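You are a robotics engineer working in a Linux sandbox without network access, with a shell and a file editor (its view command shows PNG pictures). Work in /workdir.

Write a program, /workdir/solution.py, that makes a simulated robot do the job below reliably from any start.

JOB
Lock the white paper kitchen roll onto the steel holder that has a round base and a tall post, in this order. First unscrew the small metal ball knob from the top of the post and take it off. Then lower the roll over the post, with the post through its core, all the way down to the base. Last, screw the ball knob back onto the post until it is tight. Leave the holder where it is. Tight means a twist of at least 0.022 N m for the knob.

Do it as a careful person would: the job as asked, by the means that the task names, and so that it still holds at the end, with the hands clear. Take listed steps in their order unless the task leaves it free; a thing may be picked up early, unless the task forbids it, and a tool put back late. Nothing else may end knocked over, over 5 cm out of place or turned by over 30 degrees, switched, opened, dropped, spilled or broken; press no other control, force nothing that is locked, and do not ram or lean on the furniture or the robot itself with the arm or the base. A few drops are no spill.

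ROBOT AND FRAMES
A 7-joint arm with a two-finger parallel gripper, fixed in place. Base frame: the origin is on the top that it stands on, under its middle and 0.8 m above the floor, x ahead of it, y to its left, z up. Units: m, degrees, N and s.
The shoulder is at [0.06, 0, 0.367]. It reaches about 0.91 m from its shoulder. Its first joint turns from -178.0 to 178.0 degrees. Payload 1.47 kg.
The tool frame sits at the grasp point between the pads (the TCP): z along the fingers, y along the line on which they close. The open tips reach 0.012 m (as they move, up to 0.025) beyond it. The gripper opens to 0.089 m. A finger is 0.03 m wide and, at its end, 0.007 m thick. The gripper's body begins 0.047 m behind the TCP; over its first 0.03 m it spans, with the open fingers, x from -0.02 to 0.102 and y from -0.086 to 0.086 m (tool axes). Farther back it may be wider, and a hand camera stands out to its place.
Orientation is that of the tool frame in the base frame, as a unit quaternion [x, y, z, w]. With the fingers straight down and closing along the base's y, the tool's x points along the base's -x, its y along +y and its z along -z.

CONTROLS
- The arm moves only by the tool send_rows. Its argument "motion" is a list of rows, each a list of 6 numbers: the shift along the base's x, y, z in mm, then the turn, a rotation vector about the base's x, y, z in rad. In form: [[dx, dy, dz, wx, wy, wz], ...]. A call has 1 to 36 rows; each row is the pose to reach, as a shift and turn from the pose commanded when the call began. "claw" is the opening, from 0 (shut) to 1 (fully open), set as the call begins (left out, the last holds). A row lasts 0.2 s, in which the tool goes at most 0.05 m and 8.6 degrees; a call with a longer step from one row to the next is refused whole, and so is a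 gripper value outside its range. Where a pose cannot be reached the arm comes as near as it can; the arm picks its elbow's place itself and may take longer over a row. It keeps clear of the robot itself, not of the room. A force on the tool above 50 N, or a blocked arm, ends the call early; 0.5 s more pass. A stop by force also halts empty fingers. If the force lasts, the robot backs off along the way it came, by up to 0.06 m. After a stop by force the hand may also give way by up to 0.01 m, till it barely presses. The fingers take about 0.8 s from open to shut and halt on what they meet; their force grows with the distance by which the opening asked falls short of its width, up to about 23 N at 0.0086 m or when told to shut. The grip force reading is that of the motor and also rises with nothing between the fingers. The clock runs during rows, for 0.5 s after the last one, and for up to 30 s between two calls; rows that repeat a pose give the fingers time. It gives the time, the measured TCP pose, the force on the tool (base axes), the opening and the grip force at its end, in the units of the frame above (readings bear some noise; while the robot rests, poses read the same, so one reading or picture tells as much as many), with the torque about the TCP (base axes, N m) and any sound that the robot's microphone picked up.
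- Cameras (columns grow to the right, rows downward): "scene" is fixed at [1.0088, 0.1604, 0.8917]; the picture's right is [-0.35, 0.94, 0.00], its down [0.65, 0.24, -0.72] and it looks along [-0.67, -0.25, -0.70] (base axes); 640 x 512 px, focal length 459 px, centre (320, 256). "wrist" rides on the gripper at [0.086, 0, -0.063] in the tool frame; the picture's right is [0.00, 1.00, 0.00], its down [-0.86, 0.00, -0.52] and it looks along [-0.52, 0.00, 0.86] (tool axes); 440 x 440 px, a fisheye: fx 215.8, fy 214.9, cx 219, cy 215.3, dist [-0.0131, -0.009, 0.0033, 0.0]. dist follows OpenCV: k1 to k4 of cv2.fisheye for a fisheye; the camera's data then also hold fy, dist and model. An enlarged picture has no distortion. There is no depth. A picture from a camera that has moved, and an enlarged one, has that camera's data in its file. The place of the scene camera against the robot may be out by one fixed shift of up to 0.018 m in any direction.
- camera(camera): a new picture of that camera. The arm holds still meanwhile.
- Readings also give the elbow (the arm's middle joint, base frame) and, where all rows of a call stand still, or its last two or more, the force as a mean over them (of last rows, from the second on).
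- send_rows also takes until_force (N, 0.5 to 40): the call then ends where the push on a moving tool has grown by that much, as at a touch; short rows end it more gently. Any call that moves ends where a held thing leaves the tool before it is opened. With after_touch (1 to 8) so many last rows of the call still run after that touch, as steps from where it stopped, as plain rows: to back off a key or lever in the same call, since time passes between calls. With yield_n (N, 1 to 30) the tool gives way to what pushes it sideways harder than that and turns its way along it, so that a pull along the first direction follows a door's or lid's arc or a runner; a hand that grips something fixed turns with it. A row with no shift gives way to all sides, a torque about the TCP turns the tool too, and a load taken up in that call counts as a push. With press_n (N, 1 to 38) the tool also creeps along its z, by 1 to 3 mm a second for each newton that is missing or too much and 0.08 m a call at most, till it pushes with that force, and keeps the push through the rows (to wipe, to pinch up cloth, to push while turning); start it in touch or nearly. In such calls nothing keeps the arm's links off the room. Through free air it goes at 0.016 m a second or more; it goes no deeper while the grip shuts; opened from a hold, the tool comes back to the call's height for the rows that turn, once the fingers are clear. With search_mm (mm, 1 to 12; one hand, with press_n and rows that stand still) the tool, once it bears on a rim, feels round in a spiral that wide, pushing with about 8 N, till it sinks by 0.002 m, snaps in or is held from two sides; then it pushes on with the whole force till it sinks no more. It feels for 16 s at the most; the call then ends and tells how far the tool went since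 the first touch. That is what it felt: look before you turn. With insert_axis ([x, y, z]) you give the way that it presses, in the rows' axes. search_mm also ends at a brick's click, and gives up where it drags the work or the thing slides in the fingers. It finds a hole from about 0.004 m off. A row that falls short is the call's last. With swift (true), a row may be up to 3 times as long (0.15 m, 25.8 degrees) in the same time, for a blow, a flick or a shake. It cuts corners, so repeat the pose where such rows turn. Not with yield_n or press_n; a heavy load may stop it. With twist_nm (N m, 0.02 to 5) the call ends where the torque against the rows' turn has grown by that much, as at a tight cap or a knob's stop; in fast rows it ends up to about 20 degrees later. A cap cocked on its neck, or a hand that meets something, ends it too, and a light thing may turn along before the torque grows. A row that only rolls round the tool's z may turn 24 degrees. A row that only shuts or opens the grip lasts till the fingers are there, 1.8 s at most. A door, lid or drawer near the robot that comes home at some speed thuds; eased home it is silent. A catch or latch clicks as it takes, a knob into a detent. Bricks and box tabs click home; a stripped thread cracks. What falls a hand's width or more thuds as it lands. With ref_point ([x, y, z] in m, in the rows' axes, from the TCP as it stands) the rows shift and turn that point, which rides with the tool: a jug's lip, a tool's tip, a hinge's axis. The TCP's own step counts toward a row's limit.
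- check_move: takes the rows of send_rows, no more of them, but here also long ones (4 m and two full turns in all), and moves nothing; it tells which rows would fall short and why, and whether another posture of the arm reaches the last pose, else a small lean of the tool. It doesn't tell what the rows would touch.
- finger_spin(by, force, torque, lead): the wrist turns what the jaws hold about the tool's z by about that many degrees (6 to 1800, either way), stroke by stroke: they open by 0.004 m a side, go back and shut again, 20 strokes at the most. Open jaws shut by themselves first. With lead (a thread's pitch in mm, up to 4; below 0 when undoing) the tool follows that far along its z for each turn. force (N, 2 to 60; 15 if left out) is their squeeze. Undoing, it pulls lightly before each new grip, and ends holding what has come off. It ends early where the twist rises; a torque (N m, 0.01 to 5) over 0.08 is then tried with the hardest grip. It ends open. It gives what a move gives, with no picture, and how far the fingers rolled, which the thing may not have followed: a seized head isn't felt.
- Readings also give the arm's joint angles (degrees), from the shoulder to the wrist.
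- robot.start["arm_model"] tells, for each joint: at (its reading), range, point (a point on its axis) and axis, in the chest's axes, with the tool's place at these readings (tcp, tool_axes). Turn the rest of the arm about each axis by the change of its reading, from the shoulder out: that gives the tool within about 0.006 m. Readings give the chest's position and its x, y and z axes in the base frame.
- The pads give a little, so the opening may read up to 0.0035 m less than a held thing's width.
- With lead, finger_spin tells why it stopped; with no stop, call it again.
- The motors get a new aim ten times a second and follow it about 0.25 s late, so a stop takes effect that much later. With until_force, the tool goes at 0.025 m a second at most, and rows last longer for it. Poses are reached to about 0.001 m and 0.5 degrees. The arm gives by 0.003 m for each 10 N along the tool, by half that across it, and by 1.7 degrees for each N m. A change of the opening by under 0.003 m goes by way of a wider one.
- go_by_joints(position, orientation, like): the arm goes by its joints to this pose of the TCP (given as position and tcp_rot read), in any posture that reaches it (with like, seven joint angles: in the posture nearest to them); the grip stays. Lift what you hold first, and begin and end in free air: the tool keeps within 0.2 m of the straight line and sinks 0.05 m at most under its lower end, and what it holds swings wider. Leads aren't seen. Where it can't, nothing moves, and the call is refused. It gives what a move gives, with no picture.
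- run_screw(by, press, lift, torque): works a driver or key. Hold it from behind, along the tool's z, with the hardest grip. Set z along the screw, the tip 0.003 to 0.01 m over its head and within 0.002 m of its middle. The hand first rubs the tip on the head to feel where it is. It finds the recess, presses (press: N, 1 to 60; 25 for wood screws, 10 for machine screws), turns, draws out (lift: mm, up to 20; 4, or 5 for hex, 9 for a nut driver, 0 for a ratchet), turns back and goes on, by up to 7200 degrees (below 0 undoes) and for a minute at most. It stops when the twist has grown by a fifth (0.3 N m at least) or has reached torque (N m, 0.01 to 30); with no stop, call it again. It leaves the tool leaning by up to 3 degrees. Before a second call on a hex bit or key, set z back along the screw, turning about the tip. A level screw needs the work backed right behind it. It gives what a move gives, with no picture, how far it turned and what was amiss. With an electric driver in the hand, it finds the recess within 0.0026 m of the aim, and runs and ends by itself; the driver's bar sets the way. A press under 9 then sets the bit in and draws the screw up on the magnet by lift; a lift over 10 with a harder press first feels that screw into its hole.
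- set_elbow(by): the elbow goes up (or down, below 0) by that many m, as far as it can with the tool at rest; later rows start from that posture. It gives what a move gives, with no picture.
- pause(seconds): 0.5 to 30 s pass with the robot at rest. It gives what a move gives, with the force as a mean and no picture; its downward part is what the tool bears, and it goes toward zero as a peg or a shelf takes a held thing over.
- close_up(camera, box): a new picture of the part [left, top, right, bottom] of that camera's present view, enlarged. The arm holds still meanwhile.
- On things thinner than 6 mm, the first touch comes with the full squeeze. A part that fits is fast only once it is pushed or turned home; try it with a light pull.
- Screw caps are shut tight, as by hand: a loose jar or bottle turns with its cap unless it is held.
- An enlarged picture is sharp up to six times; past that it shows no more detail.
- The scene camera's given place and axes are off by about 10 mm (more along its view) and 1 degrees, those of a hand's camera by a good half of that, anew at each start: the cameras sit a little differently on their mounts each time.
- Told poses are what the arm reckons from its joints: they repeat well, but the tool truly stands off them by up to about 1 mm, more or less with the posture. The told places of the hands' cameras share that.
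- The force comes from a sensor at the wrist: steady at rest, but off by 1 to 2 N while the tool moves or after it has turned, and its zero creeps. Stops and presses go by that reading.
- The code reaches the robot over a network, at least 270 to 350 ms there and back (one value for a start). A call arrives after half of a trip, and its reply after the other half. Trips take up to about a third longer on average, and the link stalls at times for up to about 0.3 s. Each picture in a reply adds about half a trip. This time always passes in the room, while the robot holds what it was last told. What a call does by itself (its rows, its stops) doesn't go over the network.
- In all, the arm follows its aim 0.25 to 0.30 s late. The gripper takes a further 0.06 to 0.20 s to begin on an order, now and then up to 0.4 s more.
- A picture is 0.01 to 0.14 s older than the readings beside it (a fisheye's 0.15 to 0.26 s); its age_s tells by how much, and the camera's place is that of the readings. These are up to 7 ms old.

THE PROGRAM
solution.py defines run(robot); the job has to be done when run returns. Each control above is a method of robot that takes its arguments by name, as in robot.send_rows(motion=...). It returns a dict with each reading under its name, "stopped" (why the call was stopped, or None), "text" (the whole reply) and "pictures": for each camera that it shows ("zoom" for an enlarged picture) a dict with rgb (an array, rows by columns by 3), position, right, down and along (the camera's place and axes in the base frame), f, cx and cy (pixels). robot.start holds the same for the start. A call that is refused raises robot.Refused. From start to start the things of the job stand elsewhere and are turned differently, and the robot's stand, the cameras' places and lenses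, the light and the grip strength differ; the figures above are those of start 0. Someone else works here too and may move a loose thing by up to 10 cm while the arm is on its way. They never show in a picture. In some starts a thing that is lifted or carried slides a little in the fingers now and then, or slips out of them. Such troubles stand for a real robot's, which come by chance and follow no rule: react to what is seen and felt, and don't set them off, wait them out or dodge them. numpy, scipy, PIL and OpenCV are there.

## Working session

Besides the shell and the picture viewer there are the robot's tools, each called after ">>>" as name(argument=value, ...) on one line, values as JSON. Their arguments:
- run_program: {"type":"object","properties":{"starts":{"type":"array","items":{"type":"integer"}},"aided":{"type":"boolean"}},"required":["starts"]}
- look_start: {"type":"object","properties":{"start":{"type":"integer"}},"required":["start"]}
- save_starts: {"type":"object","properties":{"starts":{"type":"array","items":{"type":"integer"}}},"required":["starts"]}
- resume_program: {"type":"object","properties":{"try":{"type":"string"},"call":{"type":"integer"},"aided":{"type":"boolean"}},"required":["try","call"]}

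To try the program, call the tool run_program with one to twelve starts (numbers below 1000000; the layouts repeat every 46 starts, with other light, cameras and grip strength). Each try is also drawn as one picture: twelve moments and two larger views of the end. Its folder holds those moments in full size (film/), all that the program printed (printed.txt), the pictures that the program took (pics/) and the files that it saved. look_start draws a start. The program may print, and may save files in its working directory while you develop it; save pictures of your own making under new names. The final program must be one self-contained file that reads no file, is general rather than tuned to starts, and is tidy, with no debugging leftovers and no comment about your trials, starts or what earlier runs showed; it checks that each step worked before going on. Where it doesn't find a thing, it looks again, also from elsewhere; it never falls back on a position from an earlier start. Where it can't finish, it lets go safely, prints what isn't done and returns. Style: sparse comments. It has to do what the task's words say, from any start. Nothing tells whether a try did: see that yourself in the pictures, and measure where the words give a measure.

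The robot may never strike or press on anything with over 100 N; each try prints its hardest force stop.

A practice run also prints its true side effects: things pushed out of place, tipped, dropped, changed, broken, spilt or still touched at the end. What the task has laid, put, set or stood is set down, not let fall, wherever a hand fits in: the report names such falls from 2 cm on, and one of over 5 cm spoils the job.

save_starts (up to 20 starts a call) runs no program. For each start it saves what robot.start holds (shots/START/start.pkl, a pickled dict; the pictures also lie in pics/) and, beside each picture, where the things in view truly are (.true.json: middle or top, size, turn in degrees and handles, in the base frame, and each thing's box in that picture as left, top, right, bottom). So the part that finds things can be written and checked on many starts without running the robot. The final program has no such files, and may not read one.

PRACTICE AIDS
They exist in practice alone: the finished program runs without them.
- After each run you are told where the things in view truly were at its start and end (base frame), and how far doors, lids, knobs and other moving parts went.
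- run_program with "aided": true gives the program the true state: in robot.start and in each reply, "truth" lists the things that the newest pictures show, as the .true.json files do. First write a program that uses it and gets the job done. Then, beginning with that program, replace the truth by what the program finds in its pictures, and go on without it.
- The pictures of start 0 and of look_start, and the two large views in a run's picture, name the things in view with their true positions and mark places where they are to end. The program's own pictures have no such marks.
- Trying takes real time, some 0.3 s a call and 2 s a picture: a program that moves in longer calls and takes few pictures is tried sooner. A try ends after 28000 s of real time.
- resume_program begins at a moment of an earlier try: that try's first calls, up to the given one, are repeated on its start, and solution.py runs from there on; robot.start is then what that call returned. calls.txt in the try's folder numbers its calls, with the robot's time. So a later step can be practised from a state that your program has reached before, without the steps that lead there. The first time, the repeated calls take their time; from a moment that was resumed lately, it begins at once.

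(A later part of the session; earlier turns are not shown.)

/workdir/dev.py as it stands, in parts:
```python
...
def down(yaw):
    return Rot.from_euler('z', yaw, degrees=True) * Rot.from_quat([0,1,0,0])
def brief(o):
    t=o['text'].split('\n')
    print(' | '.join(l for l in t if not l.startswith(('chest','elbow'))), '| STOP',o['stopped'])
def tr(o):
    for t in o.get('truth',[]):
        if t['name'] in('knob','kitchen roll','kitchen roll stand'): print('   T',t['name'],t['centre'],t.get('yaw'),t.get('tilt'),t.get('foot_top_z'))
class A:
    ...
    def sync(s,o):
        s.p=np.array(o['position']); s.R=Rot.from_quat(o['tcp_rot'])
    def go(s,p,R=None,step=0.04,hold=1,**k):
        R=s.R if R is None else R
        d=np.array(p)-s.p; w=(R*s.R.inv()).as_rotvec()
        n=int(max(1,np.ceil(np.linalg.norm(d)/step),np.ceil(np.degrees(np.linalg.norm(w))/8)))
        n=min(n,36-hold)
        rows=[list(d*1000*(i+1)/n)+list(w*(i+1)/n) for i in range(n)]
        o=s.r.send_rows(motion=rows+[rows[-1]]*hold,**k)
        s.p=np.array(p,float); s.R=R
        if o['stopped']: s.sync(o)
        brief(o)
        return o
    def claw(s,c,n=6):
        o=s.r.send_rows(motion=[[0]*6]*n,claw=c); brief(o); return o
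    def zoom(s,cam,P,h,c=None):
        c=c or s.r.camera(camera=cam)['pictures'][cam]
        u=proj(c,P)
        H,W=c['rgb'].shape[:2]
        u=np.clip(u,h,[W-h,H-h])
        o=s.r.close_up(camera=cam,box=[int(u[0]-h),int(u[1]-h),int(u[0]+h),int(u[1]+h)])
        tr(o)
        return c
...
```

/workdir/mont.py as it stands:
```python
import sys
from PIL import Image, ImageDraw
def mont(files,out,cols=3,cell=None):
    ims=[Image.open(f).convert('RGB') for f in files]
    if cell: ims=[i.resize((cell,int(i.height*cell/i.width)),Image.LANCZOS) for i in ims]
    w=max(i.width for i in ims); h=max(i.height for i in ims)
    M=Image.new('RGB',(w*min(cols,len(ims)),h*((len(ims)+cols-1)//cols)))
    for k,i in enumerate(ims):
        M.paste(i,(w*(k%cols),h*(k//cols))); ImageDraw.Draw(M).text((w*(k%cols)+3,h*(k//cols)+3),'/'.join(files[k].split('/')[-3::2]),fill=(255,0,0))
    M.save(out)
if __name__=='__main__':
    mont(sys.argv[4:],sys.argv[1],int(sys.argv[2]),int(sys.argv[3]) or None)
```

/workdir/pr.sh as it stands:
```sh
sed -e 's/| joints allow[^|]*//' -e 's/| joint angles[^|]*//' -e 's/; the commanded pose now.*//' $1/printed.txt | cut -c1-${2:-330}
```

View /workdir/pics/a.png

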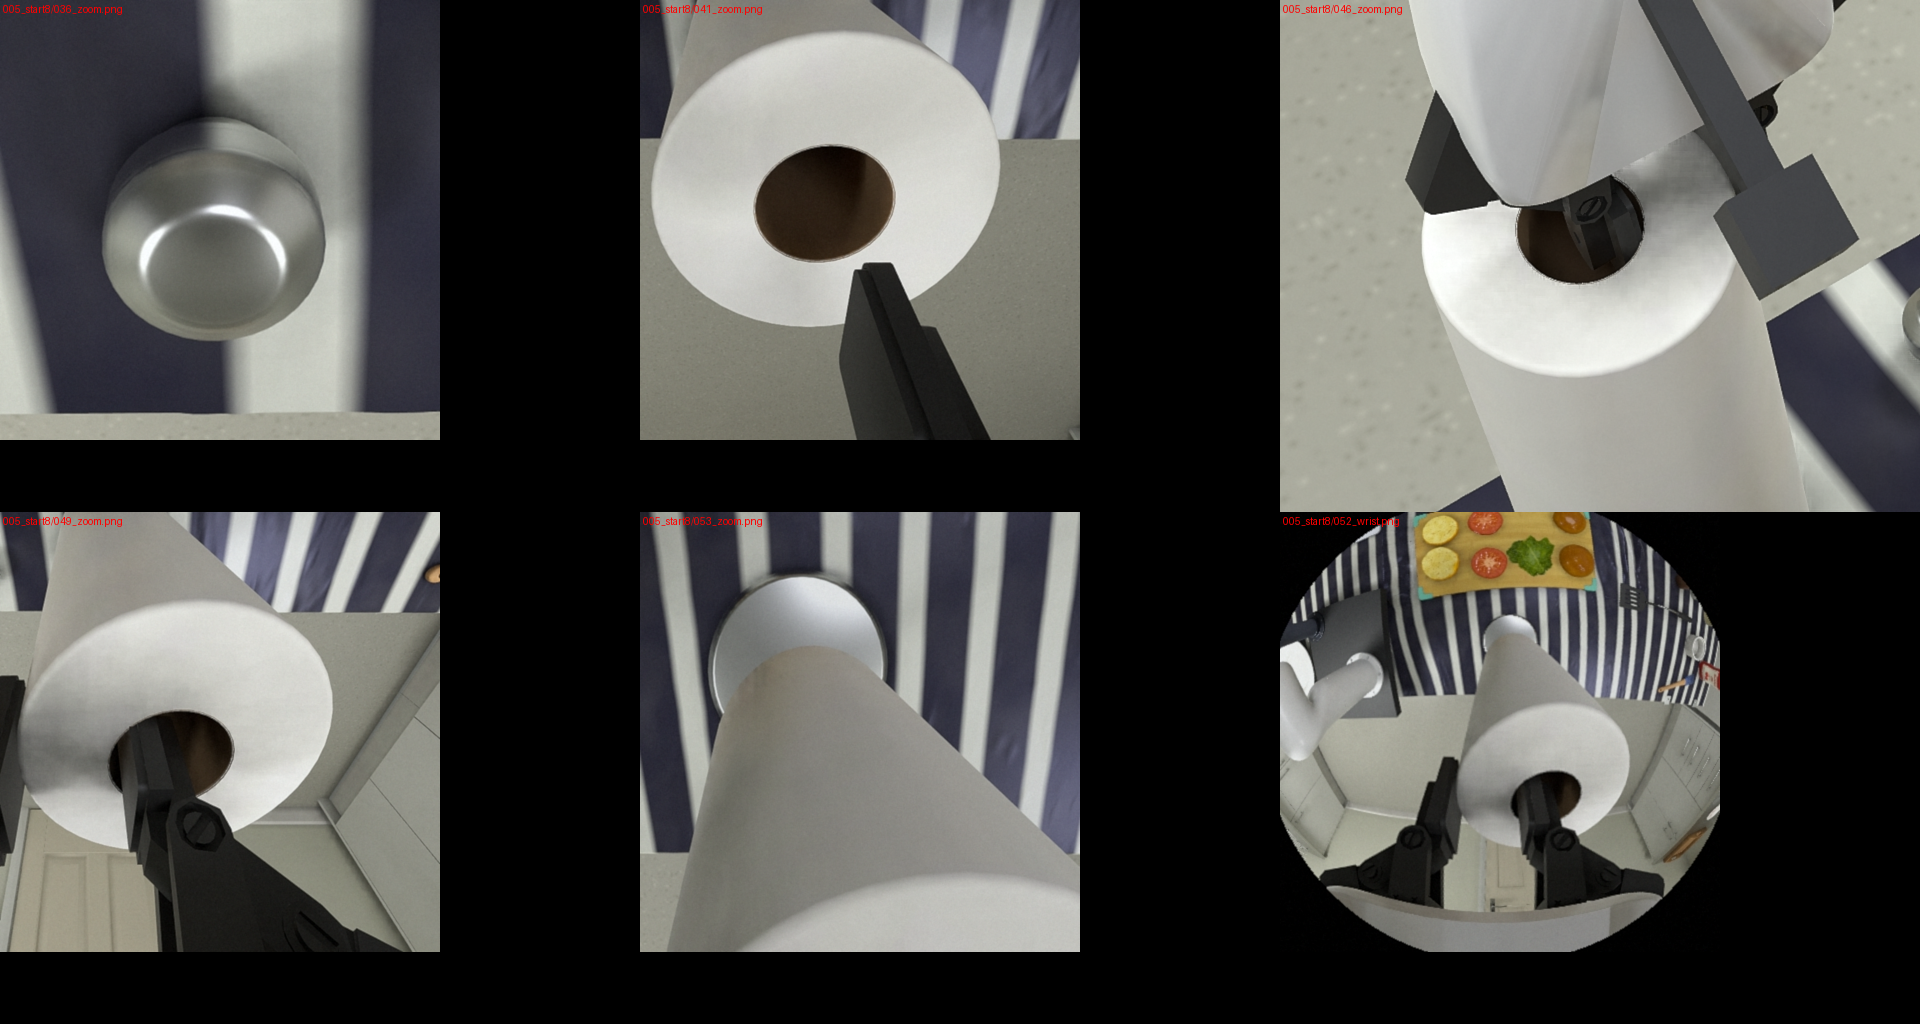

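```bash
cd /workdir; python3 - <<'E'
s=open('dev.py').read()
s=s.replace("        rows=[list(d*1000","        n=min(n,36-hold)\n        rows=[list(d*1000")
open('dev.py','w').write(s)
E
cat > solution.py <<'E'
import sys; sys.path.insert(0,'/workdir')
from dev import *
def run(robot):
    K=np.array([0.445,0.05,0.275]); C=np.array([0.661,-0.024,0.225])
    a=A(robot)
    sc=a.zoom('scene',K,60)
    t=a.p.copy(); t[0]=0.445-0.0322
    a.go(t)
    t[2]=0.32
    o=a.go(t,step=0.02,until_force=4); tr(o)
    if o['stopped']: return
    a.zoom('wrist',K,90)
    t[0]-=0.008
    o=a.go(t,step=0.002,hold=3); tr(o)
    t[2]=0.23
    for i in range(2):
        o=a.go(t,step=0.003,until_force=4,hold=0); tr(o)
        o=robot.pause(seconds=0.5); brief(o)
    a.zoom('wrist',K,90)
    a.zoom('scene',K,60,sc)
E
```

```text
(no output)
```

>>> resume_program(try="005_start8", call=44, aided=true)

```text
start 8: the program ran to its end; ended at 253 s after 14 calls; force stops 0; side effects: roll stand roll is still touched; roll stand is still touched; picture: runs/007_start8/film.png
truly, at the start (base frame, m): kitchen roll stand middle [0.445, 0.049, 0.138], turned 171.0 degrees; kitchen roll middle [0.661, -0.024, 0.113], turned 60.0 degrees; knob middle [0.445, 0.049, 0.275], turned 171.0 degrees
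truly, at the end (base frame, m): kitchen roll stand middle [0.441, 0.049, 0.138], turned 170.0 degrees; kitchen roll middle [0.436, 0.05, 0.14], turned 60.0 degrees; knob middle [0.533, -0.062, 0.013], turned -108.0 degrees; tomato slice middle [0.394, 0.26, 0.022]; bun bottom middle [0.268, 0.268, 0.028]; lettuce leaf middle [0.496, 0.287, 0.021], its own corners [[0.445, 0.262, 0.019], [0.529, 0.236, 0.021], [0.524, 0.328, 0.027], [0.449, 0.326, 0.023]], 100% lying open; lettuce leaf middle [0.5, 0.288, 0.025], its own corners [[0.467, 0.245, 0.024], [0.52, 0.24, 0.022], [0.546, 0.325, 0.037], [0.461, 0.318, 0.03]], 100% lying open; bamboo board middle [0.43, 0.326, 0.01], turned 5.0 degrees; bun top middle [0.613, 0.291, 0.031]; bun bottom middle [0.267, 0.371, 0.028]
contact_force: [2.5, -0.3, -1.3] | ft_torque: [0.03, 0.0, -0.01] | opening: 0.0292 | gripper_force: 25.9 | joint angles: [18.7, -18.1, -10.5, 147.6, -4.2, 50.0, -78.6] | joints allow a turn about the tool's z of: [300.0, -140.0] | stopped in row 24: the force on the tool changed by as much as was asked; the commanded pose now lies on the row's line, as far along as the tool got | STOP stopped in row 24: the force on the tool changed by as much as was asked; the commanded pose now lies on the row's line, as far along as the tool got
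   T kitchen roll stand [0.444, 0.049, 0.138] 171.0 0 [0.0, 0.275]
   T kitchen roll [0.439, 0.049, 0.14] 60.0 0 [0.028, 0.253]
   T knob [0.533, -0.062, 0.013] -108.0 0 [0.0, 0.025]
t: 248.8 | position: [0.4054, 0.0495, 0.2556] | tcp_rot: [0.707, 0.707, 0.002, 0.001] | contact_force: [2.6, -0.6, -0.4] | mean force: [2.59, -0.5, -0.62] | ft_torque: [0.02, -0.05, -0.02] | opening: 0.0292 | gripper_force: 25.4 | joint angles: [18.7, -18.4, -10.4, 147.9, -4.2, 50.0, -78.5] | STOP None
t: 250.2 | position: [0.4063, 0.0494, 0.2551] | tcp_rot: [0.706, 0.708, 0.003, 0.002] | contact_force: [3.1, 0.2, -2.2] | ft_torque: [-0.03, -0.14, 0.02] | opening: 0.0292 | gripper_force: 25.1 | joint angles: [18.7, -18.2, -10.4, 147.8, -4.2, 49.7, -78.6] | joints allow a turn about the tool's z of: [300.0, -140.0] | stopped in row 3: the force on the tool changed by as much as was asked; the commanded pose now lies on the row's line, as far along as the tool got | STOP stopped in row 3: the force on the tool changed by as much as was asked; the commanded pose now lies on the row's line, as far along as the tool got
   T kitchen roll stand [0.443, 0.049, 0.138] 171.0 0 [0.0, 0.275]
   T kitchen roll [0.439, 0.05, 0.14] 60.0 0 [0.027, 0.253]
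   T knob [0.533, -0.062, 0.013] -108.0 0 [0.0, 0.025]
t: 251.6 | position: [0.4044, 0.0495, 0.2552] | tcp_rot: [0.707, 0.707, 0.002, 0.002] | contact_force: [2.5, -0.2, -2.4] | mean force: [2.32, -0.88, -1.15] | ft_torque: [-0.02, -0.24, 0.0] | opening: 0.0288 | gripper_force: 24.6 | joint angles: [18.7, -18.5, -10.3, 148.1, -4.3, 49.8, -78.4] | STOP None
   T kitchen roll stand [0.441, 0.049, 0.138] 170.0 0 [0.0, 0.275]
   T kitchen roll [0.436, 0.05, 0.14] 60.0 0 [0.027, 0.252]
   T knob [0.533, -0.062, 0.013] -108.0 0 [0.0, 0.025]
   T kitchen roll stand [0.441, 0.049, 0.138] 170.0 0 [0.0, 0.275]
   T kitchen roll [0.437, 0.05, 0.14] 60.0 0 [0.027, 0.253]
   T knob [0.533, -0.062, 0.013] -108.0 0 [0.0, 0.025]
```

```bash
cd /workdir; R=$(ls -d runs/* | tail -1); echo $R; sh pr.sh $R;  python3 mont.py pics/a.png 2 0 $(ls $R/pics/*zoom.png | tail -4)
```

```text
runs/007_start8
   T kitchen roll stand [0.445, 0.05, 0.138] 172.0 0 [0.0, 0.275]
   T kitchen roll [0.437, 0.049, 0.375] 60.0 0 [0.262, 0.487]
t: 230.3 | position: [0.413, 0.0498, 0.4896] | tcp_rot: [0.706, 0.708, -0.001, -0.002] | contact_force: [-0.2, -0.3, -1.6] | ft_torque: [0.04, 0.02, 0.0] | opening: 0.0296 | gripper_force: 21.5 | STOP None
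t: 238.2 | position: [0.4125, 0.0495, 0.3198] | tcp_rot: [0.706, 0.708, -0.001, -0.002] | contact_force: [0.0, 0.0, -1.9] | ft_torque: [0.0, 0.05, 0.0] | opening: 0.0296 | gripper_force: 21.9 | STOP None
   T kitchen roll stand [0.445, 0.05, 0.138] 172.0 0 [0.0, 0.275]
   T kitchen roll [0.444, 0.049, 0.205] 60.0 0 [0.092, 0.317]
   T knob [0.533, -0.062, 0.013] -108.0 0 [0.0, 0.025]
   T kitchen roll stand [0.445, 0.05, 0.138] 172.0 0 [0.0, 0.275]
   T kitchen roll [0.444, 0.05, 0.205] 60.0 0 [0.092, 0.318]
   T knob [0.533, -0.062, 0.013] -108.0 0 [0.0, 0.025]
t: 241.7 | position: [0.4057, 0.0494, 0.3203] | tcp_rot: [0.706, 0.708, 0.001, 0.0] | contact_force: [3.2, 0.3, -1.8] | mean force: [3.09, 0.06, -1.75] | ft_torque: [-0.03, -0.02, 0.02] | opening: 0.0296 | gripper_force: 21.5 | STOP None
   T kitchen roll stand [0.444, 0.05, 0.138] 172.0 0 [0.0, 0.276]
   T kitchen roll [0.438, 0.05, 0.206] 60.0 0 [0.093, 0.318]
   T knob [0.533, -0.062, 0.013] -108.0 0 [0.0, 0.025]
t: 247.4 | position: [0.4066, 0.0492, 0.2554] | tcp_rot: [0.707, 0.707, 0.002, 0.001] | contact_force: [2.5, -0.3, -1.3] | ft_torque: [0.03, 0.0, -0.01] | opening: 0.0292 | gripper_force: 25.9 | stopped in row 24: the force on the tool changed by as much as was asked
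   T kitchen roll stand [0.444, 0.049, 0.138] 171.0 0 [0.0, 0.275]
   T kitchen roll [0.439, 0.049, 0.14] 60.0 0 [0.028, 0.253]
   T knob [0.533, -0.062, 0.013] -108.0 0 [0.0, 0.025]
t: 248.8 | position: [0.4054, 0.0495, 0.2556] | tcp_rot: [0.707, 0.707, 0.002, 0.001] | contact_force: [2.6, -0.6, -0.4] | mean force: [2.59, -0.5, -0.62] | ft_torque: [0.02, -0.05, -0.02] | opening: 0.0292 | gripper_force: 25.4 | STOP None
t: 250.2 | position: [0.4063, 0.0494, 0.2551] | tcp_rot: [0.706, 0.708, 0.003, 0.002] | contact_force: [3.1, 0.2, -2.2] | ft_torque: [-0.03, -0.14, 0.02] | opening: 0.0292 | gripper_force: 25.1 | stopped in row 3: the force on the tool changed by as much as was asked
   T kitchen roll stand [0.443, 0.049, 0.138] 171.0 0 [0.0, 0.275]
   T kitchen roll [0.439, 0.05, 0.14] 60.0 0 [0.027, 0.253]
   T knob [0.533, -0.062, 0.013] -108.0 0 [0.0, 0.025]
t: 251.6 | position: [0.4044, 0.0495, 0.2552] | tcp_rot: [0.707, 0.707, 0.002, 0.002] | contact_force: [2.5, -0.2, -2.4] | mean force: [2.32, -0.88, -1.15] | ft_torque: [-0.02, -0.24, 0.0] | opening: 0.0288 | gripper_force: 24.6 | STOP None
   T kitchen roll stand [0.441, 0.049, 0.138] 170.0 0 [0.0, 0.275]
   T kitchen roll [0.436, 0.05, 0.14] 60.0 0 [0.027, 0.252]
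   T knob [0.533, -0.062, 0.013] -108.0 0 [0.0, 0.025]
   T kitchen roll stand [0.441, 0.049, 0.138] 170.0 0 [0.0, 0.275]
   T kitchen roll [0.437, 0.05, 0.14] 60.0 0 [0.027, 0.253]
   T knob [0.533, -0.062, 0.013] -108.0 0 [0.0, 0.025]
```

View /workdir/pics/a.png

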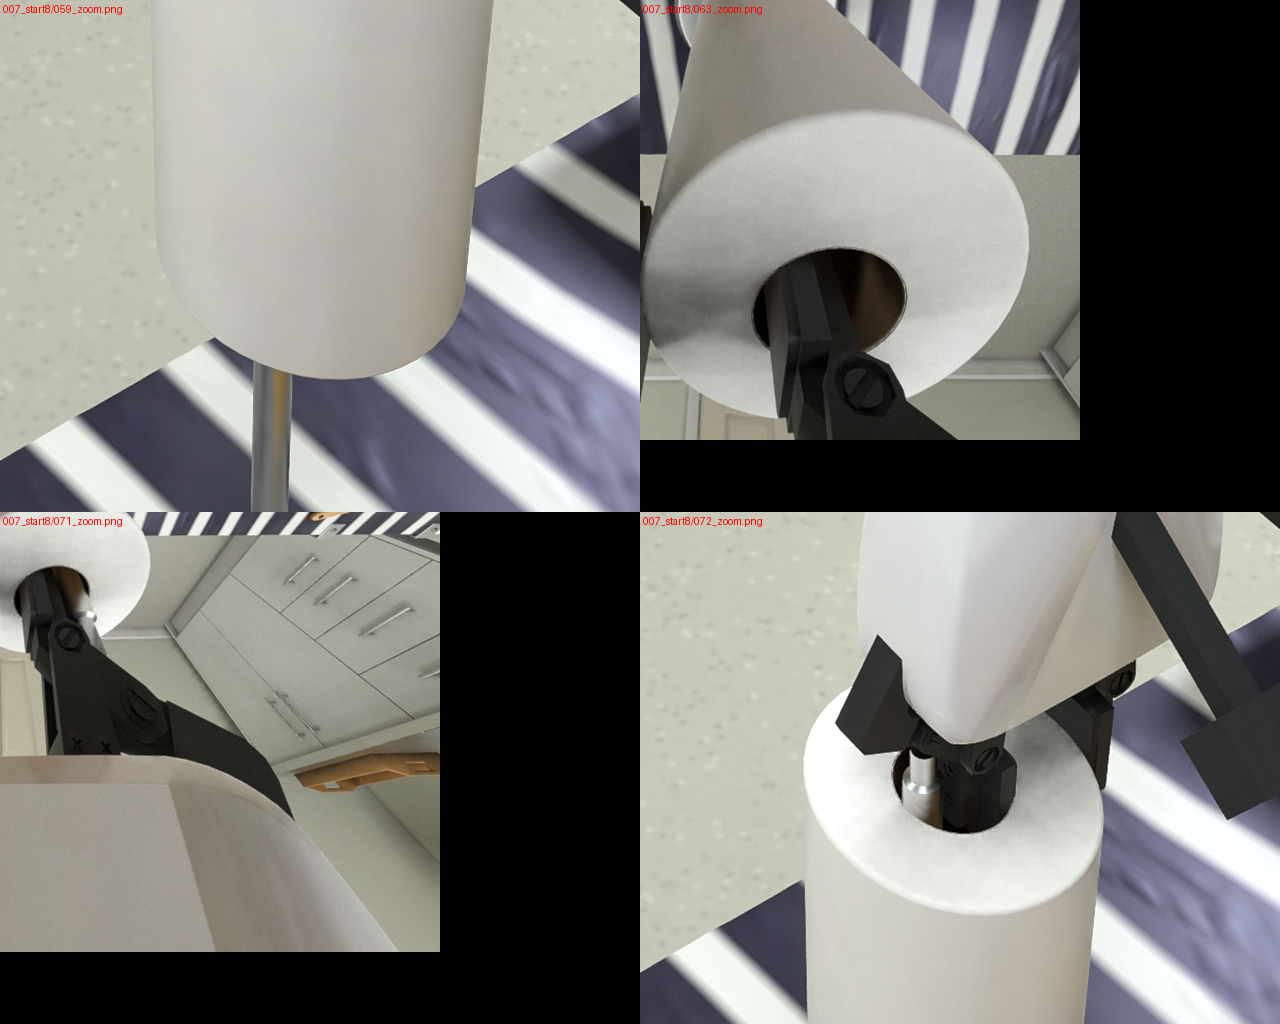

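```bash
cd /workdir; tail -15 runs/007_start8/calls.txt | tr '\n' ';'; cat > solution.py <<'E'
import sys; sys.path.insert(0,'/workdir')
from dev import *
def run(robot):
    K=np.array([0.445,0.0497,0.275])
    a=A(robot)
    t=a.p.copy(); t[0]-=0.0045
    o=a.go(t,step=0.002,hold=3); tr(o)
    t[2]=0.23
    o=a.go(t,step=0.003,until_force=3,hold=0); tr(o)
    o=a.go(a.p+[0,0,0.002],hold=3); tr(o)
    o=a.go(a.p+[-0.003,0,0],claw=0.038/0.089,hold=5); tr(o)
    sc=a.zoom('scene',[0.445,0.05,0.03],70)
    o=a.go(a.p+[0,0,0.08],step=0.01); tr(o)
    o=a.go([0.445,0.05,0.34],claw=0.6); 
    a.zoom('wrist',K,45)
    a.go([0.533,-0.062,0.36])
    a.go([0.533,-0.062,0.06])
    a.go([0.533,-0.062,0.0265],step=0.003,until_force=3)
    a.claw(0,7)
    o=a.go([0.533,-0.062,0.06],step=0.01)
    a.zoom('wrist',a.p+[0,0,-0.014],50)
    a.go([0.533,-0.062,0.32])
    a.go([K[0],K[1],0.32],hold=3)
    a.zoom('wrist',a.p+[0,0,-0.025],60)
    o=a.go([K[0],K[1],0.29],step=0.001,until_force=2.5); tr(o)
    o=robot.pause(seconds=0.5); brief(o)
E
```

```text
44 228.1 s send_rows;45 228.4 s camera;46 228.9 s close_up;47 230.3 s send_rows;48 238.2 s send_rows;49 238.5 s camera;50 239.1 s close_up;51 241.7 s send_rows;52 247.4 s send_rows;53 248.8 s pause;54 250.2 s send_rows;55 251.6 s pause;56 251.9 s camera;57 252.3 s close_up;58 252.9 s close_up;
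```

>>> resume_program(try="007_start8", call=48, aided=true)

```text
start 8: the program ran to its end; ended at 281 s after 23 calls; force stops 0; side effects: roll stand/cap is still touched; picture: runs/008_start8/film.png
truly, at the start (base frame, m): kitchen roll stand middle [0.445, 0.049, 0.138], turned 171.0 degrees; kitchen roll middle [0.661, -0.024, 0.113], turned 60.0 degrees; knob middle [0.445, 0.049, 0.275], turned 171.0 degrees
truly, at the end (base frame, m): kitchen roll stand middle [0.445, 0.05, 0.138], turned 172.0 degrees; kitchen roll middle [0.439, 0.049, 0.125], turned 60.0 degrees; knob middle [0.445, 0.05, 0.282], turned -108.0 degrees; tomato slice middle [0.394, 0.26, 0.022]; lettuce leaf middle [0.5, 0.288, 0.025], its own corners [[0.467, 0.245, 0.024], [0.52, 0.24, 0.022], [0.546, 0.325, 0.037], [0.461, 0.318, 0.03]], 100% lying open; lettuce leaf middle [0.496, 0.287, 0.021], its own corners [[0.445, 0.262, 0.019], [0.529, 0.236, 0.021], [0.524, 0.328, 0.027], [0.449, 0.326, 0.023]], 100% lying open; bun bottom middle [0.268, 0.268, 0.028]; bun top middle [0.613, 0.291, 0.031]; bamboo board middle [0.43, 0.326, 0.01], turned 5.0 degrees; tomato slice middle [0.38, 0.395, 0.022]
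| position: [0.5328, -0.0621, 0.06] | tcp_rot: [0.706, 0.708, -0.002, -0.001] | contact_force: [0.4, -0.3, -0.2] | ft_torque: [0.05, 0.06, -0.01] | opening: 0.0312 | gripper_force: 26.7 | joint angles: [6.2, 31.8, -12.3, 125.5, 15.5, 24.3, -108.7] | joints allow a turn about the tool's z of: [320.0, -120.0] | STOP None
   T kitchen roll stand [0.445, 0.05, 0.138] 172.0 0 [0.0, 0.275]
   T kitchen roll [0.439, 0.049, 0.125] 60.0 0 [0.012, 0.237]
   T knob [0.533, -0.061, 0.046] -109.0 0 [0.034, 0.059]
t: 271.9 | position: [0.5332, -0.0617, 0.3207] | tcp_rot: [0.706, 0.708, -0.002, -0.001] | contact_force: [0.0, -0.3, -0.1] | ft_torque: [0.05, -0.01, 0.0] | opening: 0.0308 | gripper_force: 26.8 | joint angles: [10.2, 2.1, -17.8, 115.7, 0.5, 62.5, -98.0] | joints allow a turn about the tool's z of: [270.0, -70.0] | STOP None
t: 274.2 | position: [0.4449, 0.0495, 0.3196] | tcp_rot: [0.706, 0.708, -0.002, -0.001] | contact_force: [0.0, -0.1, -0.1] | mean force: [-0.28, 0.17, -0.11] | ft_torque: [0.01, 0.01, -0.01] | opening: 0.0308 | gripper_force: 27.3 | joint angles: [20.5, -15.2, -12.3, 133.6, -3.7, 61.6, -79.7] | joints allow a turn about the tool's z of: [260.0, -100.0] | STOP None
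   T kitchen roll stand [0.445, 0.05, 0.138] 172.0 0 [0.0, 0.275]
   T kitchen roll [0.439, 0.049, 0.125] 60.0 0 [0.012, 0.237]
   T knob [0.445, 0.05, 0.299] -108.0 0 [0.286, 0.312]
t: 279.8 | position: [0.4453, 0.049, 0.3032] | tcp_rot: [0.706, 0.708, -0.002, -0.001] | contact_force: [-1.4, -2.2, -0.9] | ft_torque: [0.03, -0.03, 0.01] | opening: 0.0308 | gripper_force: 26.9 | joint angles: [20.4, -14.1, -12.4, 135.4, -3.7, 58.7, -79.8] | joints allow a turn about the tool's z of: [260.0, -100.0] | stopped in row 19: the force on the tool changed by as much as was asked; the commanded pose now lies on the row's line, as far along as the tool got | STOP stopped in row 19: the force on the tool changed by as much as was asked; the commanded pose now lies on the row's line, as far along as the tool got
   T kitchen roll stand [0.445, 0.05, 0.138] 172.0 0 [0.0, 0.275]
   T kitchen roll [0.439, 0.049, 0.125] 60.0 0 [0.012, 0.237]
   T knob [0.445, 0.05, 0.282] -108.0 0 [0.27, 0.295]
t: 281.1 | position: [0.4453, 0.0491, 0.3032] | tcp_rot: [0.706, 0.708, -0.002, 0.0] | contact_force: [-1.6, -2.6, -0.5] | mean force: [-1.35, -2.48, -0.83] | ft_torque: [0.03, -0.03, 0.01] | opening: 0.0308 | gripper_force: 26.9 | joint angles: [20.4, -14.2, -12.4, 135.5, -3.7, 58.6, -79.8] | STOP None
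```

```bash
cd /workdir; R=$(ls -d runs/* | tail -1); echo $R; sh pr.sh $R 260;  python3 mont.py pics/a.png 2 0 $(ls $R/pics/*zoom.png | tail -4); tail -2 $R/calls.txt
```

```text
runs/008_start8
t: 240.2 | position: [0.4084, 0.0499, 0.3199] | tcp_rot: [0.706, 0.708, -0.001, -0.002] | contact_force: [0.4, -0.2, -1.7] | mean force: [0.28, -0.22, -1.7] | ft_torque: [0.04, 0.11, 0.0] | opening: 0.0296 | gripper_force: 22.5 | STOP None
   T kitchen roll stand [0.445, 0.05, 0.138] 172.0 0 [0.0, 0.275]
   T kitchen roll [0.44, 0.05, 0.205] 60.0 0 [0.092, 0.317]
   T knob [0.533, -0.062, 0.013] -108.0 0 [0.0, 0.025]
t: 245.7 | position: [0.4082, 0.0496, 0.2563] | tcp_rot: [0.707, 0.707, -0.002, -0.002] | contact_force: [-2.6, 0.0, -0.5] | ft_torque: [-0.03, -0.14, -0.01] | opening: 0.0296 | gripper_force: 26.7 | stopped in row 23: the force on the tool changed by as much 
   T kitchen roll stand [0.445, 0.05, 0.138] 172.0 0 [0.0, 0.275]
   T kitchen roll [0.439, 0.049, 0.141] 60.0 0 [0.028, 0.254]
   T knob [0.533, -0.062, 0.013] -108.0 0 [0.0, 0.025]
t: 247.4 | position: [0.4085, 0.0495, 0.2584] | tcp_rot: [0.707, 0.707, -0.002, -0.002] | contact_force: [0.0, 0.2, -1.6] | mean force: [-0.07, 0.16, -1.57] | ft_torque: [-0.04, 0.05, 0.0] | opening: 0.0296 | gripper_force: 25.9 | STOP None
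   T kitchen roll stand [0.445, 0.05, 0.138] 172.0 0 [0.0, 0.275]
   T kitchen roll [0.44, 0.049, 0.143] 60.0 0 [0.03, 0.256]
   T knob [0.533, -0.062, 0.013] -108.0 0 [0.0, 0.025]
t: 249.5 | position: [0.4058, 0.0493, 0.2585] | tcp_rot: [0.707, 0.707, -0.002, -0.002] | contact_force: [0.1, 1.0, 0.2] | mean force: [0.04, 0.88, 0.06] | ft_torque: [-0.1, -0.04, 0.0] | opening: 0.0384 | gripper_force: 0.8 | STOP None
   T kitchen roll stand [0.445, 0.05, 0.138] 172.0 0 [0.0, 0.275]
   T kitchen roll [0.439, 0.049, 0.125] 60.0 0 [0.012, 0.237]
   T knob [0.533, -0.062, 0.013] -108.0 0 [0.0, 0.025]
   T kitchen roll stand [0.445, 0.05, 0.138] 172.0 0 [0.0, 0.275]
   T kitchen roll [0.439, 0.049, 0.125] 60.0 0 [0.012, 0.237]
   T knob [0.533, -0.062, 0.013] -108.0 0 [0.0, 0.025]
t: 253.4 | position: [0.4054, 0.0497, 0.3382] | tcp_rot: [0.707, 0.707, -0.002, -0.002] | contact_force: [-0.3, 0.5, 0.1] | ft_torque: [-0.08, -0.04, 0.0] | opening: 0.0384 | gripper_force: 0.1 | STOP None
   T kitchen roll stand [0.445, 0.05, 0.138] 172.0 0 [0.0, 0.275]
   T kitchen roll [0.439, 0.049, 0.125] 60.0 0 [0.012, 0.237]
   T knob [0.533, -0.062, 0.013] -108.0 0 [0.0, 0.025]
t: 254.7 | position: [0.4453, 0.0499, 0.3397] | tcp_rot: [0.707, 0.707, -0.003, -0.003] | contact_force: [-0.2, 0.1, -0.2] | ft_torque: [-0.02, -0.03, 0.0] | opening: 0.0532 | gripper_force: 0.1 | STOP None
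   T kitchen roll stand [0.445, 0.05, 0.138] 172.0 0 [0.0, 0.275]
   T kitchen roll [0.439, 0.049, 0.125] 60.0 0 [0.012, 0.237]
   T knob [0.533, -0.062, 0.013] -108.0 0 [0.0, 0.025]
t: 257.7 | position: [0.533, -0.0621, 0.3597] | tcp_rot: [0.706, 0.708, -0.002, -0.001] | contact_force: [-0.3, 0.3, 0.1] | ft_torque: [-0.05, -0.04, 0.0] | opening: 0.0532 | gripper_force: 0.1 | STOP None
t: 260.4 | position: [0.533, -0.0619, 0.0601] | tcp_rot: [0.706, 0.708, -0.002, -0.001] | contact_force: [-0.3, 0.6, -0.2] | ft_torque: [-0.1, -0.04, 0.0] | opening: 0.0532 | gripper_force: 0.0 | STOP None
t: 263.9 | position: [0.533, -0.0621, 0.0269] | tcp_rot: [0.706, 0.708, -0.002, -0.001] | contact_force: [0.2, -0.1, 0.1] | ft_torque: [0.02, 0.04, 0.0] | opening: 0.0532 | gripper_force: 0.1 | STOP None
t: 266.6 | position: [0.5328, -0.0621, 0.0261] | tcp_rot: [0.706, 0.708, -0.002, -0.001] | contact_force: [-0.3, -0.3, 0.0] | mean force: [-0.26, -0.25, 0.11] | ft_torque: [0.04, -0.05, 0.0] | opening: 0.0312 | gripper_force: 26.9 | STOP None
t: 268.5 | position: [0.5328, -0.0621, 0.06] | tcp_rot: [0.706, 0.708, -0.002, -0.001] | contact_force: [0.4, -0.3, -0.2] | ft_torque: [0.05, 0.06, -0.01] | opening: 0.0312 | gripper_force: 26.7 | STOP None
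   T kitchen roll stand [0.445, 0.05, 0.138] 172.0 0 [0.0, 0.275]
   T kitchen roll [0.439, 0.049, 0.125] 60.0 0 [0.012, 0.237]
   T knob [0.533, -0.061, 0.046] -109.0 0 [0.034, 0.059]
t: 271.9 | position: [0.5332, -0.0617, 0.3207] | tcp_rot: [0.706, 0.708, -0.002, -0.001] | contact_force: [0.0, -0.3, -0.1] | ft_torque: [0.05, -0.01, 0.0] | opening: 0.0308 | gripper_force: 26.8 | STOP None
t: 274.2 | position: [0.4449, 0.0495, 0.3196] | tcp_rot: [0.706, 0.708, -0.002, -0.001] | contact_force: [0.0, -0.1, -0.1] | mean force: [-0.28, 0.17, -0.11] | ft_torque: [0.01, 0.01, -0.01] | opening: 0.0308 | gripper_force: 27.3 | STOP None
   T kitchen roll stand [0.445, 0.05, 0.138] 172.0 0 [0.0, 0.275]
   T kitchen roll [0.439, 0.049, 0.125] 60.0 0 [0.012, 0.237]
   T knob [0.445, 0.05, 0.299] -108.0 0 [0.286, 0.312]
t: 279.8 | position: [0.4453, 0.049, 0.3032] | tcp_rot: [0.706, 0.708, -0.002, -0.001] | contact_force: [-1.4, -2.2, -0.9] | ft_torque: [0.03, -0.03, 0.01] | opening: 0.0308 | gripper_force: 26.9 | stopped in row 19: the force on the tool changed by as much as
   T kitchen roll stand [0.445, 0.05, 0.138] 172.0 0 [0.0, 0.275]
   T kitchen roll [0.439, 0.049, 0.125] 60.0 0 [0.012, 0.237]
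   T knob [0.445, 0.05, 0.282] -108.0 0 [0.27, 0.295]
t: 281.1 | position: [0.4453, 0.0491, 0.3032] | tcp_rot: [0.706, 0.708, -0.002, 0.0] | contact_force: [-1.6, -2.6, -0.5] | mean force: [-1.35, -2.48, -0.83] | ft_torque: [0.03, -0.03, 0.01] | opening: 0.0308 | gripper_force: 26.9 | STOP None
70 279.8 s send_rows
71 281.1 s pause
```

View /workdir/pics/a.png

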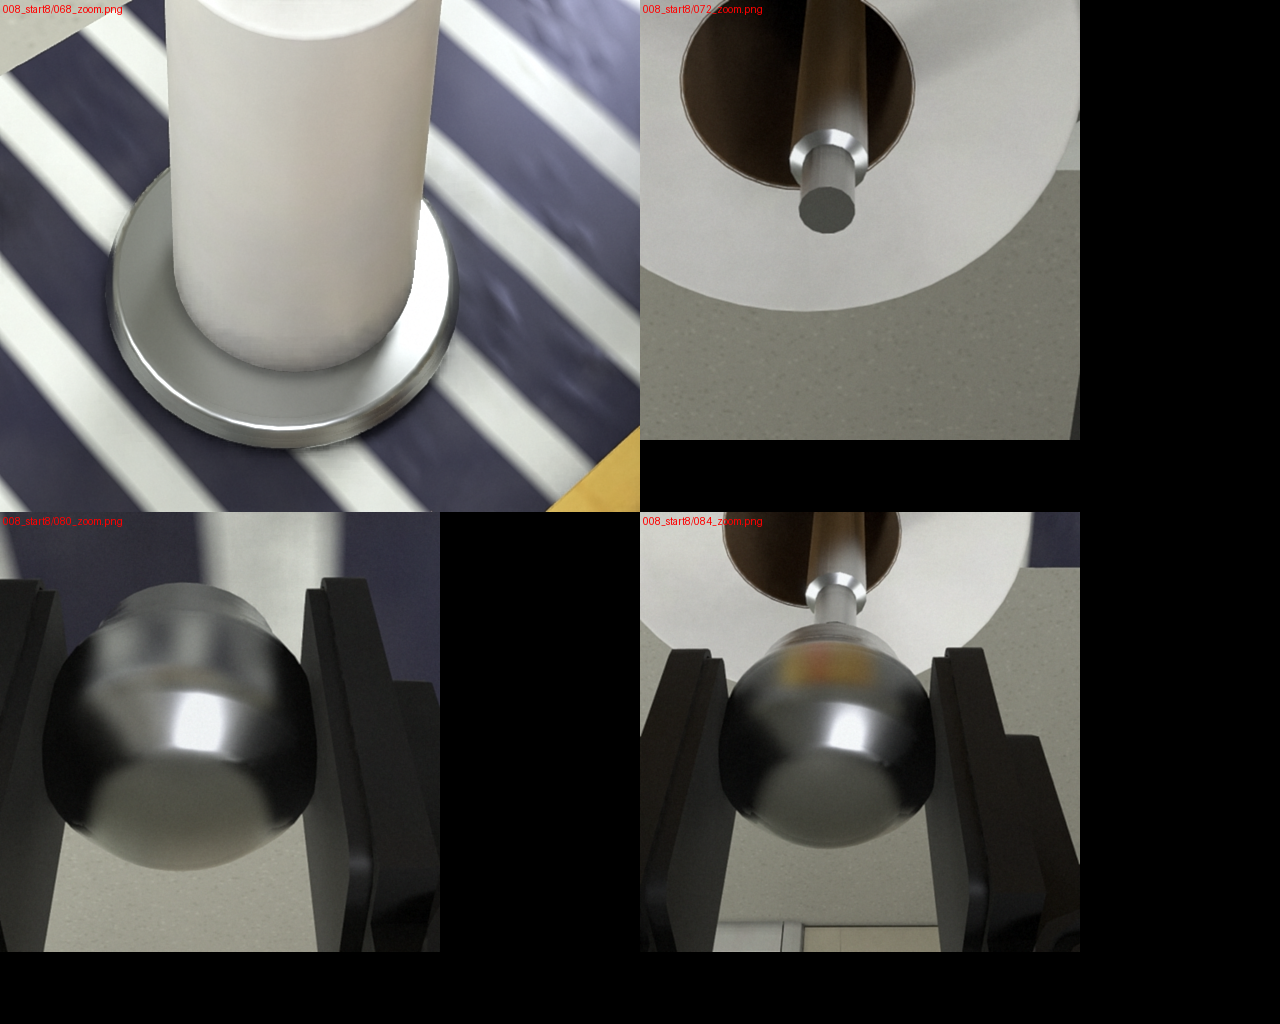

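```bash
cd /workdir; tail -24 runs/008_start8/calls.txt | tr '\n' ';'
```

```text
48 238.2 s send_rows;49 240.2 s send_rows;50 245.7 s send_rows;51 247.4 s send_rows;52 249.5 s send_rows;53 249.9 s camera;54 250.3 s close_up;55 253.4 s send_rows;56 254.7 s send_rows;57 255.0 s camera;58 255.5 s close_up;59 257.7 s send_rows;60 260.4 s send_rows;61 263.9 s send_rows;62 266.6 s send_rows;63 268.5 s send_rows;64 268.8 s camera;65 269.3 s close_up;66 271.9 s send_rows;67 274.2 s send_rows;68 274.5 s camera;69 275.0 s close_up;70 279.8 s send_rows;71 281.1 s pause;
```

```bash
cd /workdir; cat > solution.py <<'E'
import sys; sys.path.insert(0,'/workdir')
from dev import *
def run(robot):
    K=np.array([0.445,0.0497,0.275])
    o=robot.finger_spin(by=400,lead=1.25,torque=0.04); brief(o); tr(o)
    a=A(robot); a.sync(o)
    a.go([K[0],K[1],0.283],step=0.005)
    for i in range(4):
        o=robot.finger_spin(by=1800,lead=1.25,torque=0.04); brief(o); tr(o)
        if o['stopped']: break
    a.sync(o)
    a.zoom('wrist',K,70)
    a.go(a.p+[0,0,0.08],claw=0.8)
    a.zoom('scene',K,40)
E
```

```text
(no output)
```

>>> resume_program(try="008_start8", call=71, aided=true)

```text
start 8: the program ran to its end; ended at 460 s after 10 calls; force stops 0; side effects: none; picture: runs/009_start8/film.png
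truly, at the start (base frame, m): kitchen roll stand middle [0.445, 0.049, 0.138], turned 171.0 degrees; kitchen roll middle [0.661, -0.024, 0.113], turned 60.0 degrees; knob middle [0.445, 0.049, 0.275], turned 171.0 degrees
truly, at the end (base frame, m): kitchen roll stand middle [0.444, 0.049, 0.138], turned 168.0 degrees; kitchen roll middle [0.436, 0.05, 0.125], turned 56.0 degrees; knob middle [0.444, 0.049, 0.275], turned 12.0 degrees; tomato slice middle [0.394, 0.26, 0.022]; lettuce leaf middle [0.5, 0.288, 0.025], its own corners [[0.467, 0.245, 0.024], [0.52, 0.24, 0.022], [0.546, 0.325, 0.037], [0.461, 0.318, 0.03]], 100% lying open; lettuce leaf middle [0.496, 0.287, 0.021], its own corners [[0.445, 0.262, 0.019], [0.529, 0.236, 0.021], [0.524, 0.328, 0.027], [0.449, 0.326, 0.023]], 100% lying open; bun bottom middle [0.268, 0.268, 0.028]; bun top middle [0.613, 0.291, 0.031]; bamboo board middle [0.43, 0.326, 0.01], turned 5.0 degrees
 0.0 | joint angles: [-6.8, -12.8, 13.6, 137.7, 3.9, 54.9, 134.3] | joints allow a turn about the tool's z of: [40.0, -320.0] | STOP None
t: 367.9 | position: [0.4448, 0.0497, 0.2791] | tcp_rot: [-0.256, 0.967, 0.002, 0.0] | contact_force: [-0.3, -0.3, 0.2] | mean force: [-0.36, -0.37, 0.12] | ft_torque: [0.05, -0.05, 0.0] | opening: 0.0456 | gripper_force: 0.1 | joint angles: [-11.5, -12.8, 18.1, 138.2, 5.1, 54.2, 153.6] | fingers rolled: 920.0 | strokes: 6 | STOP None
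   T kitchen roll stand [0.445, 0.05, 0.138] 172.0 0 [0.0, 0.275]
   T kitchen roll [0.437, 0.05, 0.125] 60.0 0 [0.012, 0.237]
   T knob [0.445, 0.05, 0.279] 12.0 0 [0.266, 0.291]
t: 430.4 | position: [0.4449, 0.0496, 0.2749] | tcp_rot: [-0.254, 0.967, -0.002, 0.009] | contact_force: [-0.5, -0.2, -0.2] | mean force: [-0.45, -0.14, -0.2] | ft_torque: [0.06, -0.09, -0.01] | opening: 0.0456 | gripper_force: 0.1 | joint angles: [-11.8, -13.3, 18.6, 139.5, 5.3, 52.3, 153.8] | fingers rolled: 900.0 | strokes: 6 | STOP None
   T kitchen roll stand [0.445, 0.05, 0.138] 172.0 0 [0.0, 0.275]
   T kitchen roll [0.437, 0.05, 0.125] 60.0 0 [0.012, 0.237]
   T knob [0.445, 0.05, 0.276] -168.0 0 [0.263, 0.288]
t: 455.8 | position: [0.445, 0.0504, 0.2742] | tcp_rot: [-0.698, 0.716, -0.002, 0.004] | contact_force: [-0.4, 0.1, -0.7] | mean force: [-0.47, -0.18, -0.31] | ft_torque: [0.0, -0.07, 0.01] | opening: 0.046 | gripper_force: 0.1 | joint angles: [-5.6, -12.4, 12.6, 139.0, 3.4, 52.6, 96.2] | fingers rolled: 133.0 | strokes: 3 | stopped: the twist at the wrist rose to the torque asked for | STOP the twist at the wrist rose to the torque asked for
   T kitchen roll stand [0.444, 0.049, 0.138] 168.0 0 [0.0, 0.275]
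   T kitchen roll [0.436, 0.05, 0.125] 56.0 0 [0.012, 0.237]
   T knob [0.444, 0.049, 0.275] 12.0 0 [0.263, 0.288]
   T kitchen roll stand [0.444, 0.049, 0.138] 168.0 0 [0.0, 0.275]
   T kitchen roll [0.436, 0.05, 0.125] 56.0 0 [0.012, 0.237]
   T knob [0.444, 0.049, 0.275] 12.0 0 [0.263, 0.288]
t: 458.5 | position: [0.4446, 0.0502, 0.3541] | tcp_rot: [-0.698, 0.716, -0.002, 0.004] | contact_force: [-0.2, 0.2, -0.3] | ft_torque: [-0.01, -0.02, 0.0] | opening: 0.0708 | gripper_force: 0.0 | joint angles: [-5.6, -17.5, 11.8, 130.0, 3.9, 66.7, 95.6] | joints allow a turn about the tool's z of: [80.0, -280.0] | STOP None
   T kitchen roll stand [0.444, 0.049, 0.138] 168.0 0 [0.0, 0.275]
   T kitchen roll [0.436, 0.05, 0.125] 56.0 0 [0.012, 0.237]
   T knob [0.444, 0.049, 0.275] 12.0 0 [0.263, 0.288]
```

```bash
cd /workdir; R=$(ls -d runs/* | tail -1); echo $R; sh pr.sh $R 460 | grep -v 'kitchen roll \['
```

```text
runs/009_start8
t: 302.4 | position: [0.4449, 0.0498, 0.307] | tcp_rot: [-0.422, 0.907, 0.002, 0.0] | contact_force: [-0.3, -0.2, 0.1] | mean force: [-0.32, -0.2, 0.25] | ft_torque: [0.04, -0.05, 0.01] | opening: 0.0464 | gripper_force: 0.0 | fingers rolled: 400.0 | strokes: 3 | STOP None
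   T kitchen roll stand [0.445, 0.05, 0.138] 172.0 0 [0.0, 0.275]
   T knob [0.445, 0.05, 0.282] -148.0 0 [0.269, 0.294]
t: 304.5 | position: [0.4449, 0.0499, 0.2829] | tcp_rot: [-0.422, 0.907, 0.002, 0.0] | contact_force: [-0.2, -0.2, 0.1] | ft_torque: [0.04, -0.03, 0.01] | opening: 0.0464 | gripper_force: 0.0 | STOP None
t: 367.9 | position: [0.4448, 0.0497, 0.2791] | tcp_rot: [-0.256, 0.967, 0.002, 0.0] | contact_force: [-0.3, -0.3, 0.2] | mean force: [-0.36, -0.37, 0.12] | ft_torque: [0.05, -0.05, 0.0] | opening: 0.0456 | gripper_force: 0.1 | fingers rolled: 920.0 | strokes: 6 | STOP None
   T kitchen roll stand [0.445, 0.05, 0.138] 172.0 0 [0.0, 0.275]
   T knob [0.445, 0.05, 0.279] 12.0 0 [0.266, 0.291]
t: 430.4 | position: [0.4449, 0.0496, 0.2749] | tcp_rot: [-0.254, 0.967, -0.002, 0.009] | contact_force: [-0.5, -0.2, -0.2] | mean force: [-0.45, -0.14, -0.2] | ft_torque: [0.06, -0.09, -0.01] | opening: 0.0456 | gripper_force: 0.1 | fingers rolled: 900.0 | strokes: 6 | STOP None
   T kitchen roll stand [0.445, 0.05, 0.138] 172.0 0 [0.0, 0.275]
   T knob [0.445, 0.05, 0.276] -168.0 0 [0.263, 0.288]
t: 455.8 | position: [0.445, 0.0504, 0.2742] | tcp_rot: [-0.698, 0.716, -0.002, 0.004] | contact_force: [-0.4, 0.1, -0.7] | mean force: [-0.47, -0.18, -0.31] | ft_torque: [0.0, -0.07, 0.01] | opening: 0.046 | gripper_force: 0.1 | fingers rolled: 133.0 | strokes: 3 | stopped: the twist at the wrist rose to the torque asked for | STOP the twist at the wrist rose to the torque asked for
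   T kitchen roll stand [0.444, 0.049, 0.138] 168.0 0 [0.0, 0.275]
   T knob [0.444, 0.049, 0.275] 12.0 0 [0.263, 0.288]
   T kitchen roll stand [0.444, 0.049, 0.138] 168.0 0 [0.0, 0.275]
   T knob [0.444, 0.049, 0.275] 12.0 0 [0.263, 0.288]
t: 458.5 | position: [0.4446, 0.0502, 0.3541] | tcp_rot: [-0.698, 0.716, -0.002, 0.004] | contact_force: [-0.2, 0.2, -0.3] | ft_torque: [-0.01, -0.02, 0.0] | opening: 0.0708 | gripper_force: 0.0 | STOP None
   T kitchen roll stand [0.444, 0.049, 0.138] 168.0 0 [0.0, 0.275]
   T knob [0.444, 0.049, 0.275] 12.0 0 [0.263, 0.288]
```

```bash
cd /workdir; tail -11 runs/009_start8/calls.txt | tr '\n' ';'; cat > solution.py <<'E'
import sys; sys.path.insert(0,'/workdir')
from dev import *
def run(robot):
    a=A(robot)
    def turn(d,**k):
        n=int(np.ceil(abs(d)/4))
        rows=[[0,0,0,0,0,np.radians(d)*(i+1)/n] for i in range(n)]
        o=robot.send_rows(motion=rows+[rows[-1]],**k)
        T={t['name']:t for t in o['truth']}
        print(d,'yaw %.1f'%(Rot.from_quat(o['tcp_rot'])*down(0).inv()).as_euler('zyx',degrees=True)[0],o['ft_torque'],o['contact_force'],T['knob']['yaw'],T['kitchen roll stand']['yaw'],o['stopped'], o.get('sound'))
    o=robot.pause(seconds=0.5); brief(o)
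    a.claw(0,6)
    for i in range(8): turn(3)
    for i in range(3): turn(12)
    for i in range(3): turn(-12)
    for i in range(20): turn(-3)
    o=robot.pause(seconds=1); brief(o)
    for i in range(14): turn(3)
E
```

```text
71 282.1 s pause;72 302.4 s finger_spin;73 304.5 s send_rows;74 367.9 s finger_spin;75 430.4 s finger_spin;76 455.8 s finger_spin;77 456.1 s camera;78 456.7 s close_up;79 458.5 s send_rows;80 458.9 s camera;81 459.4 s close_up;
```

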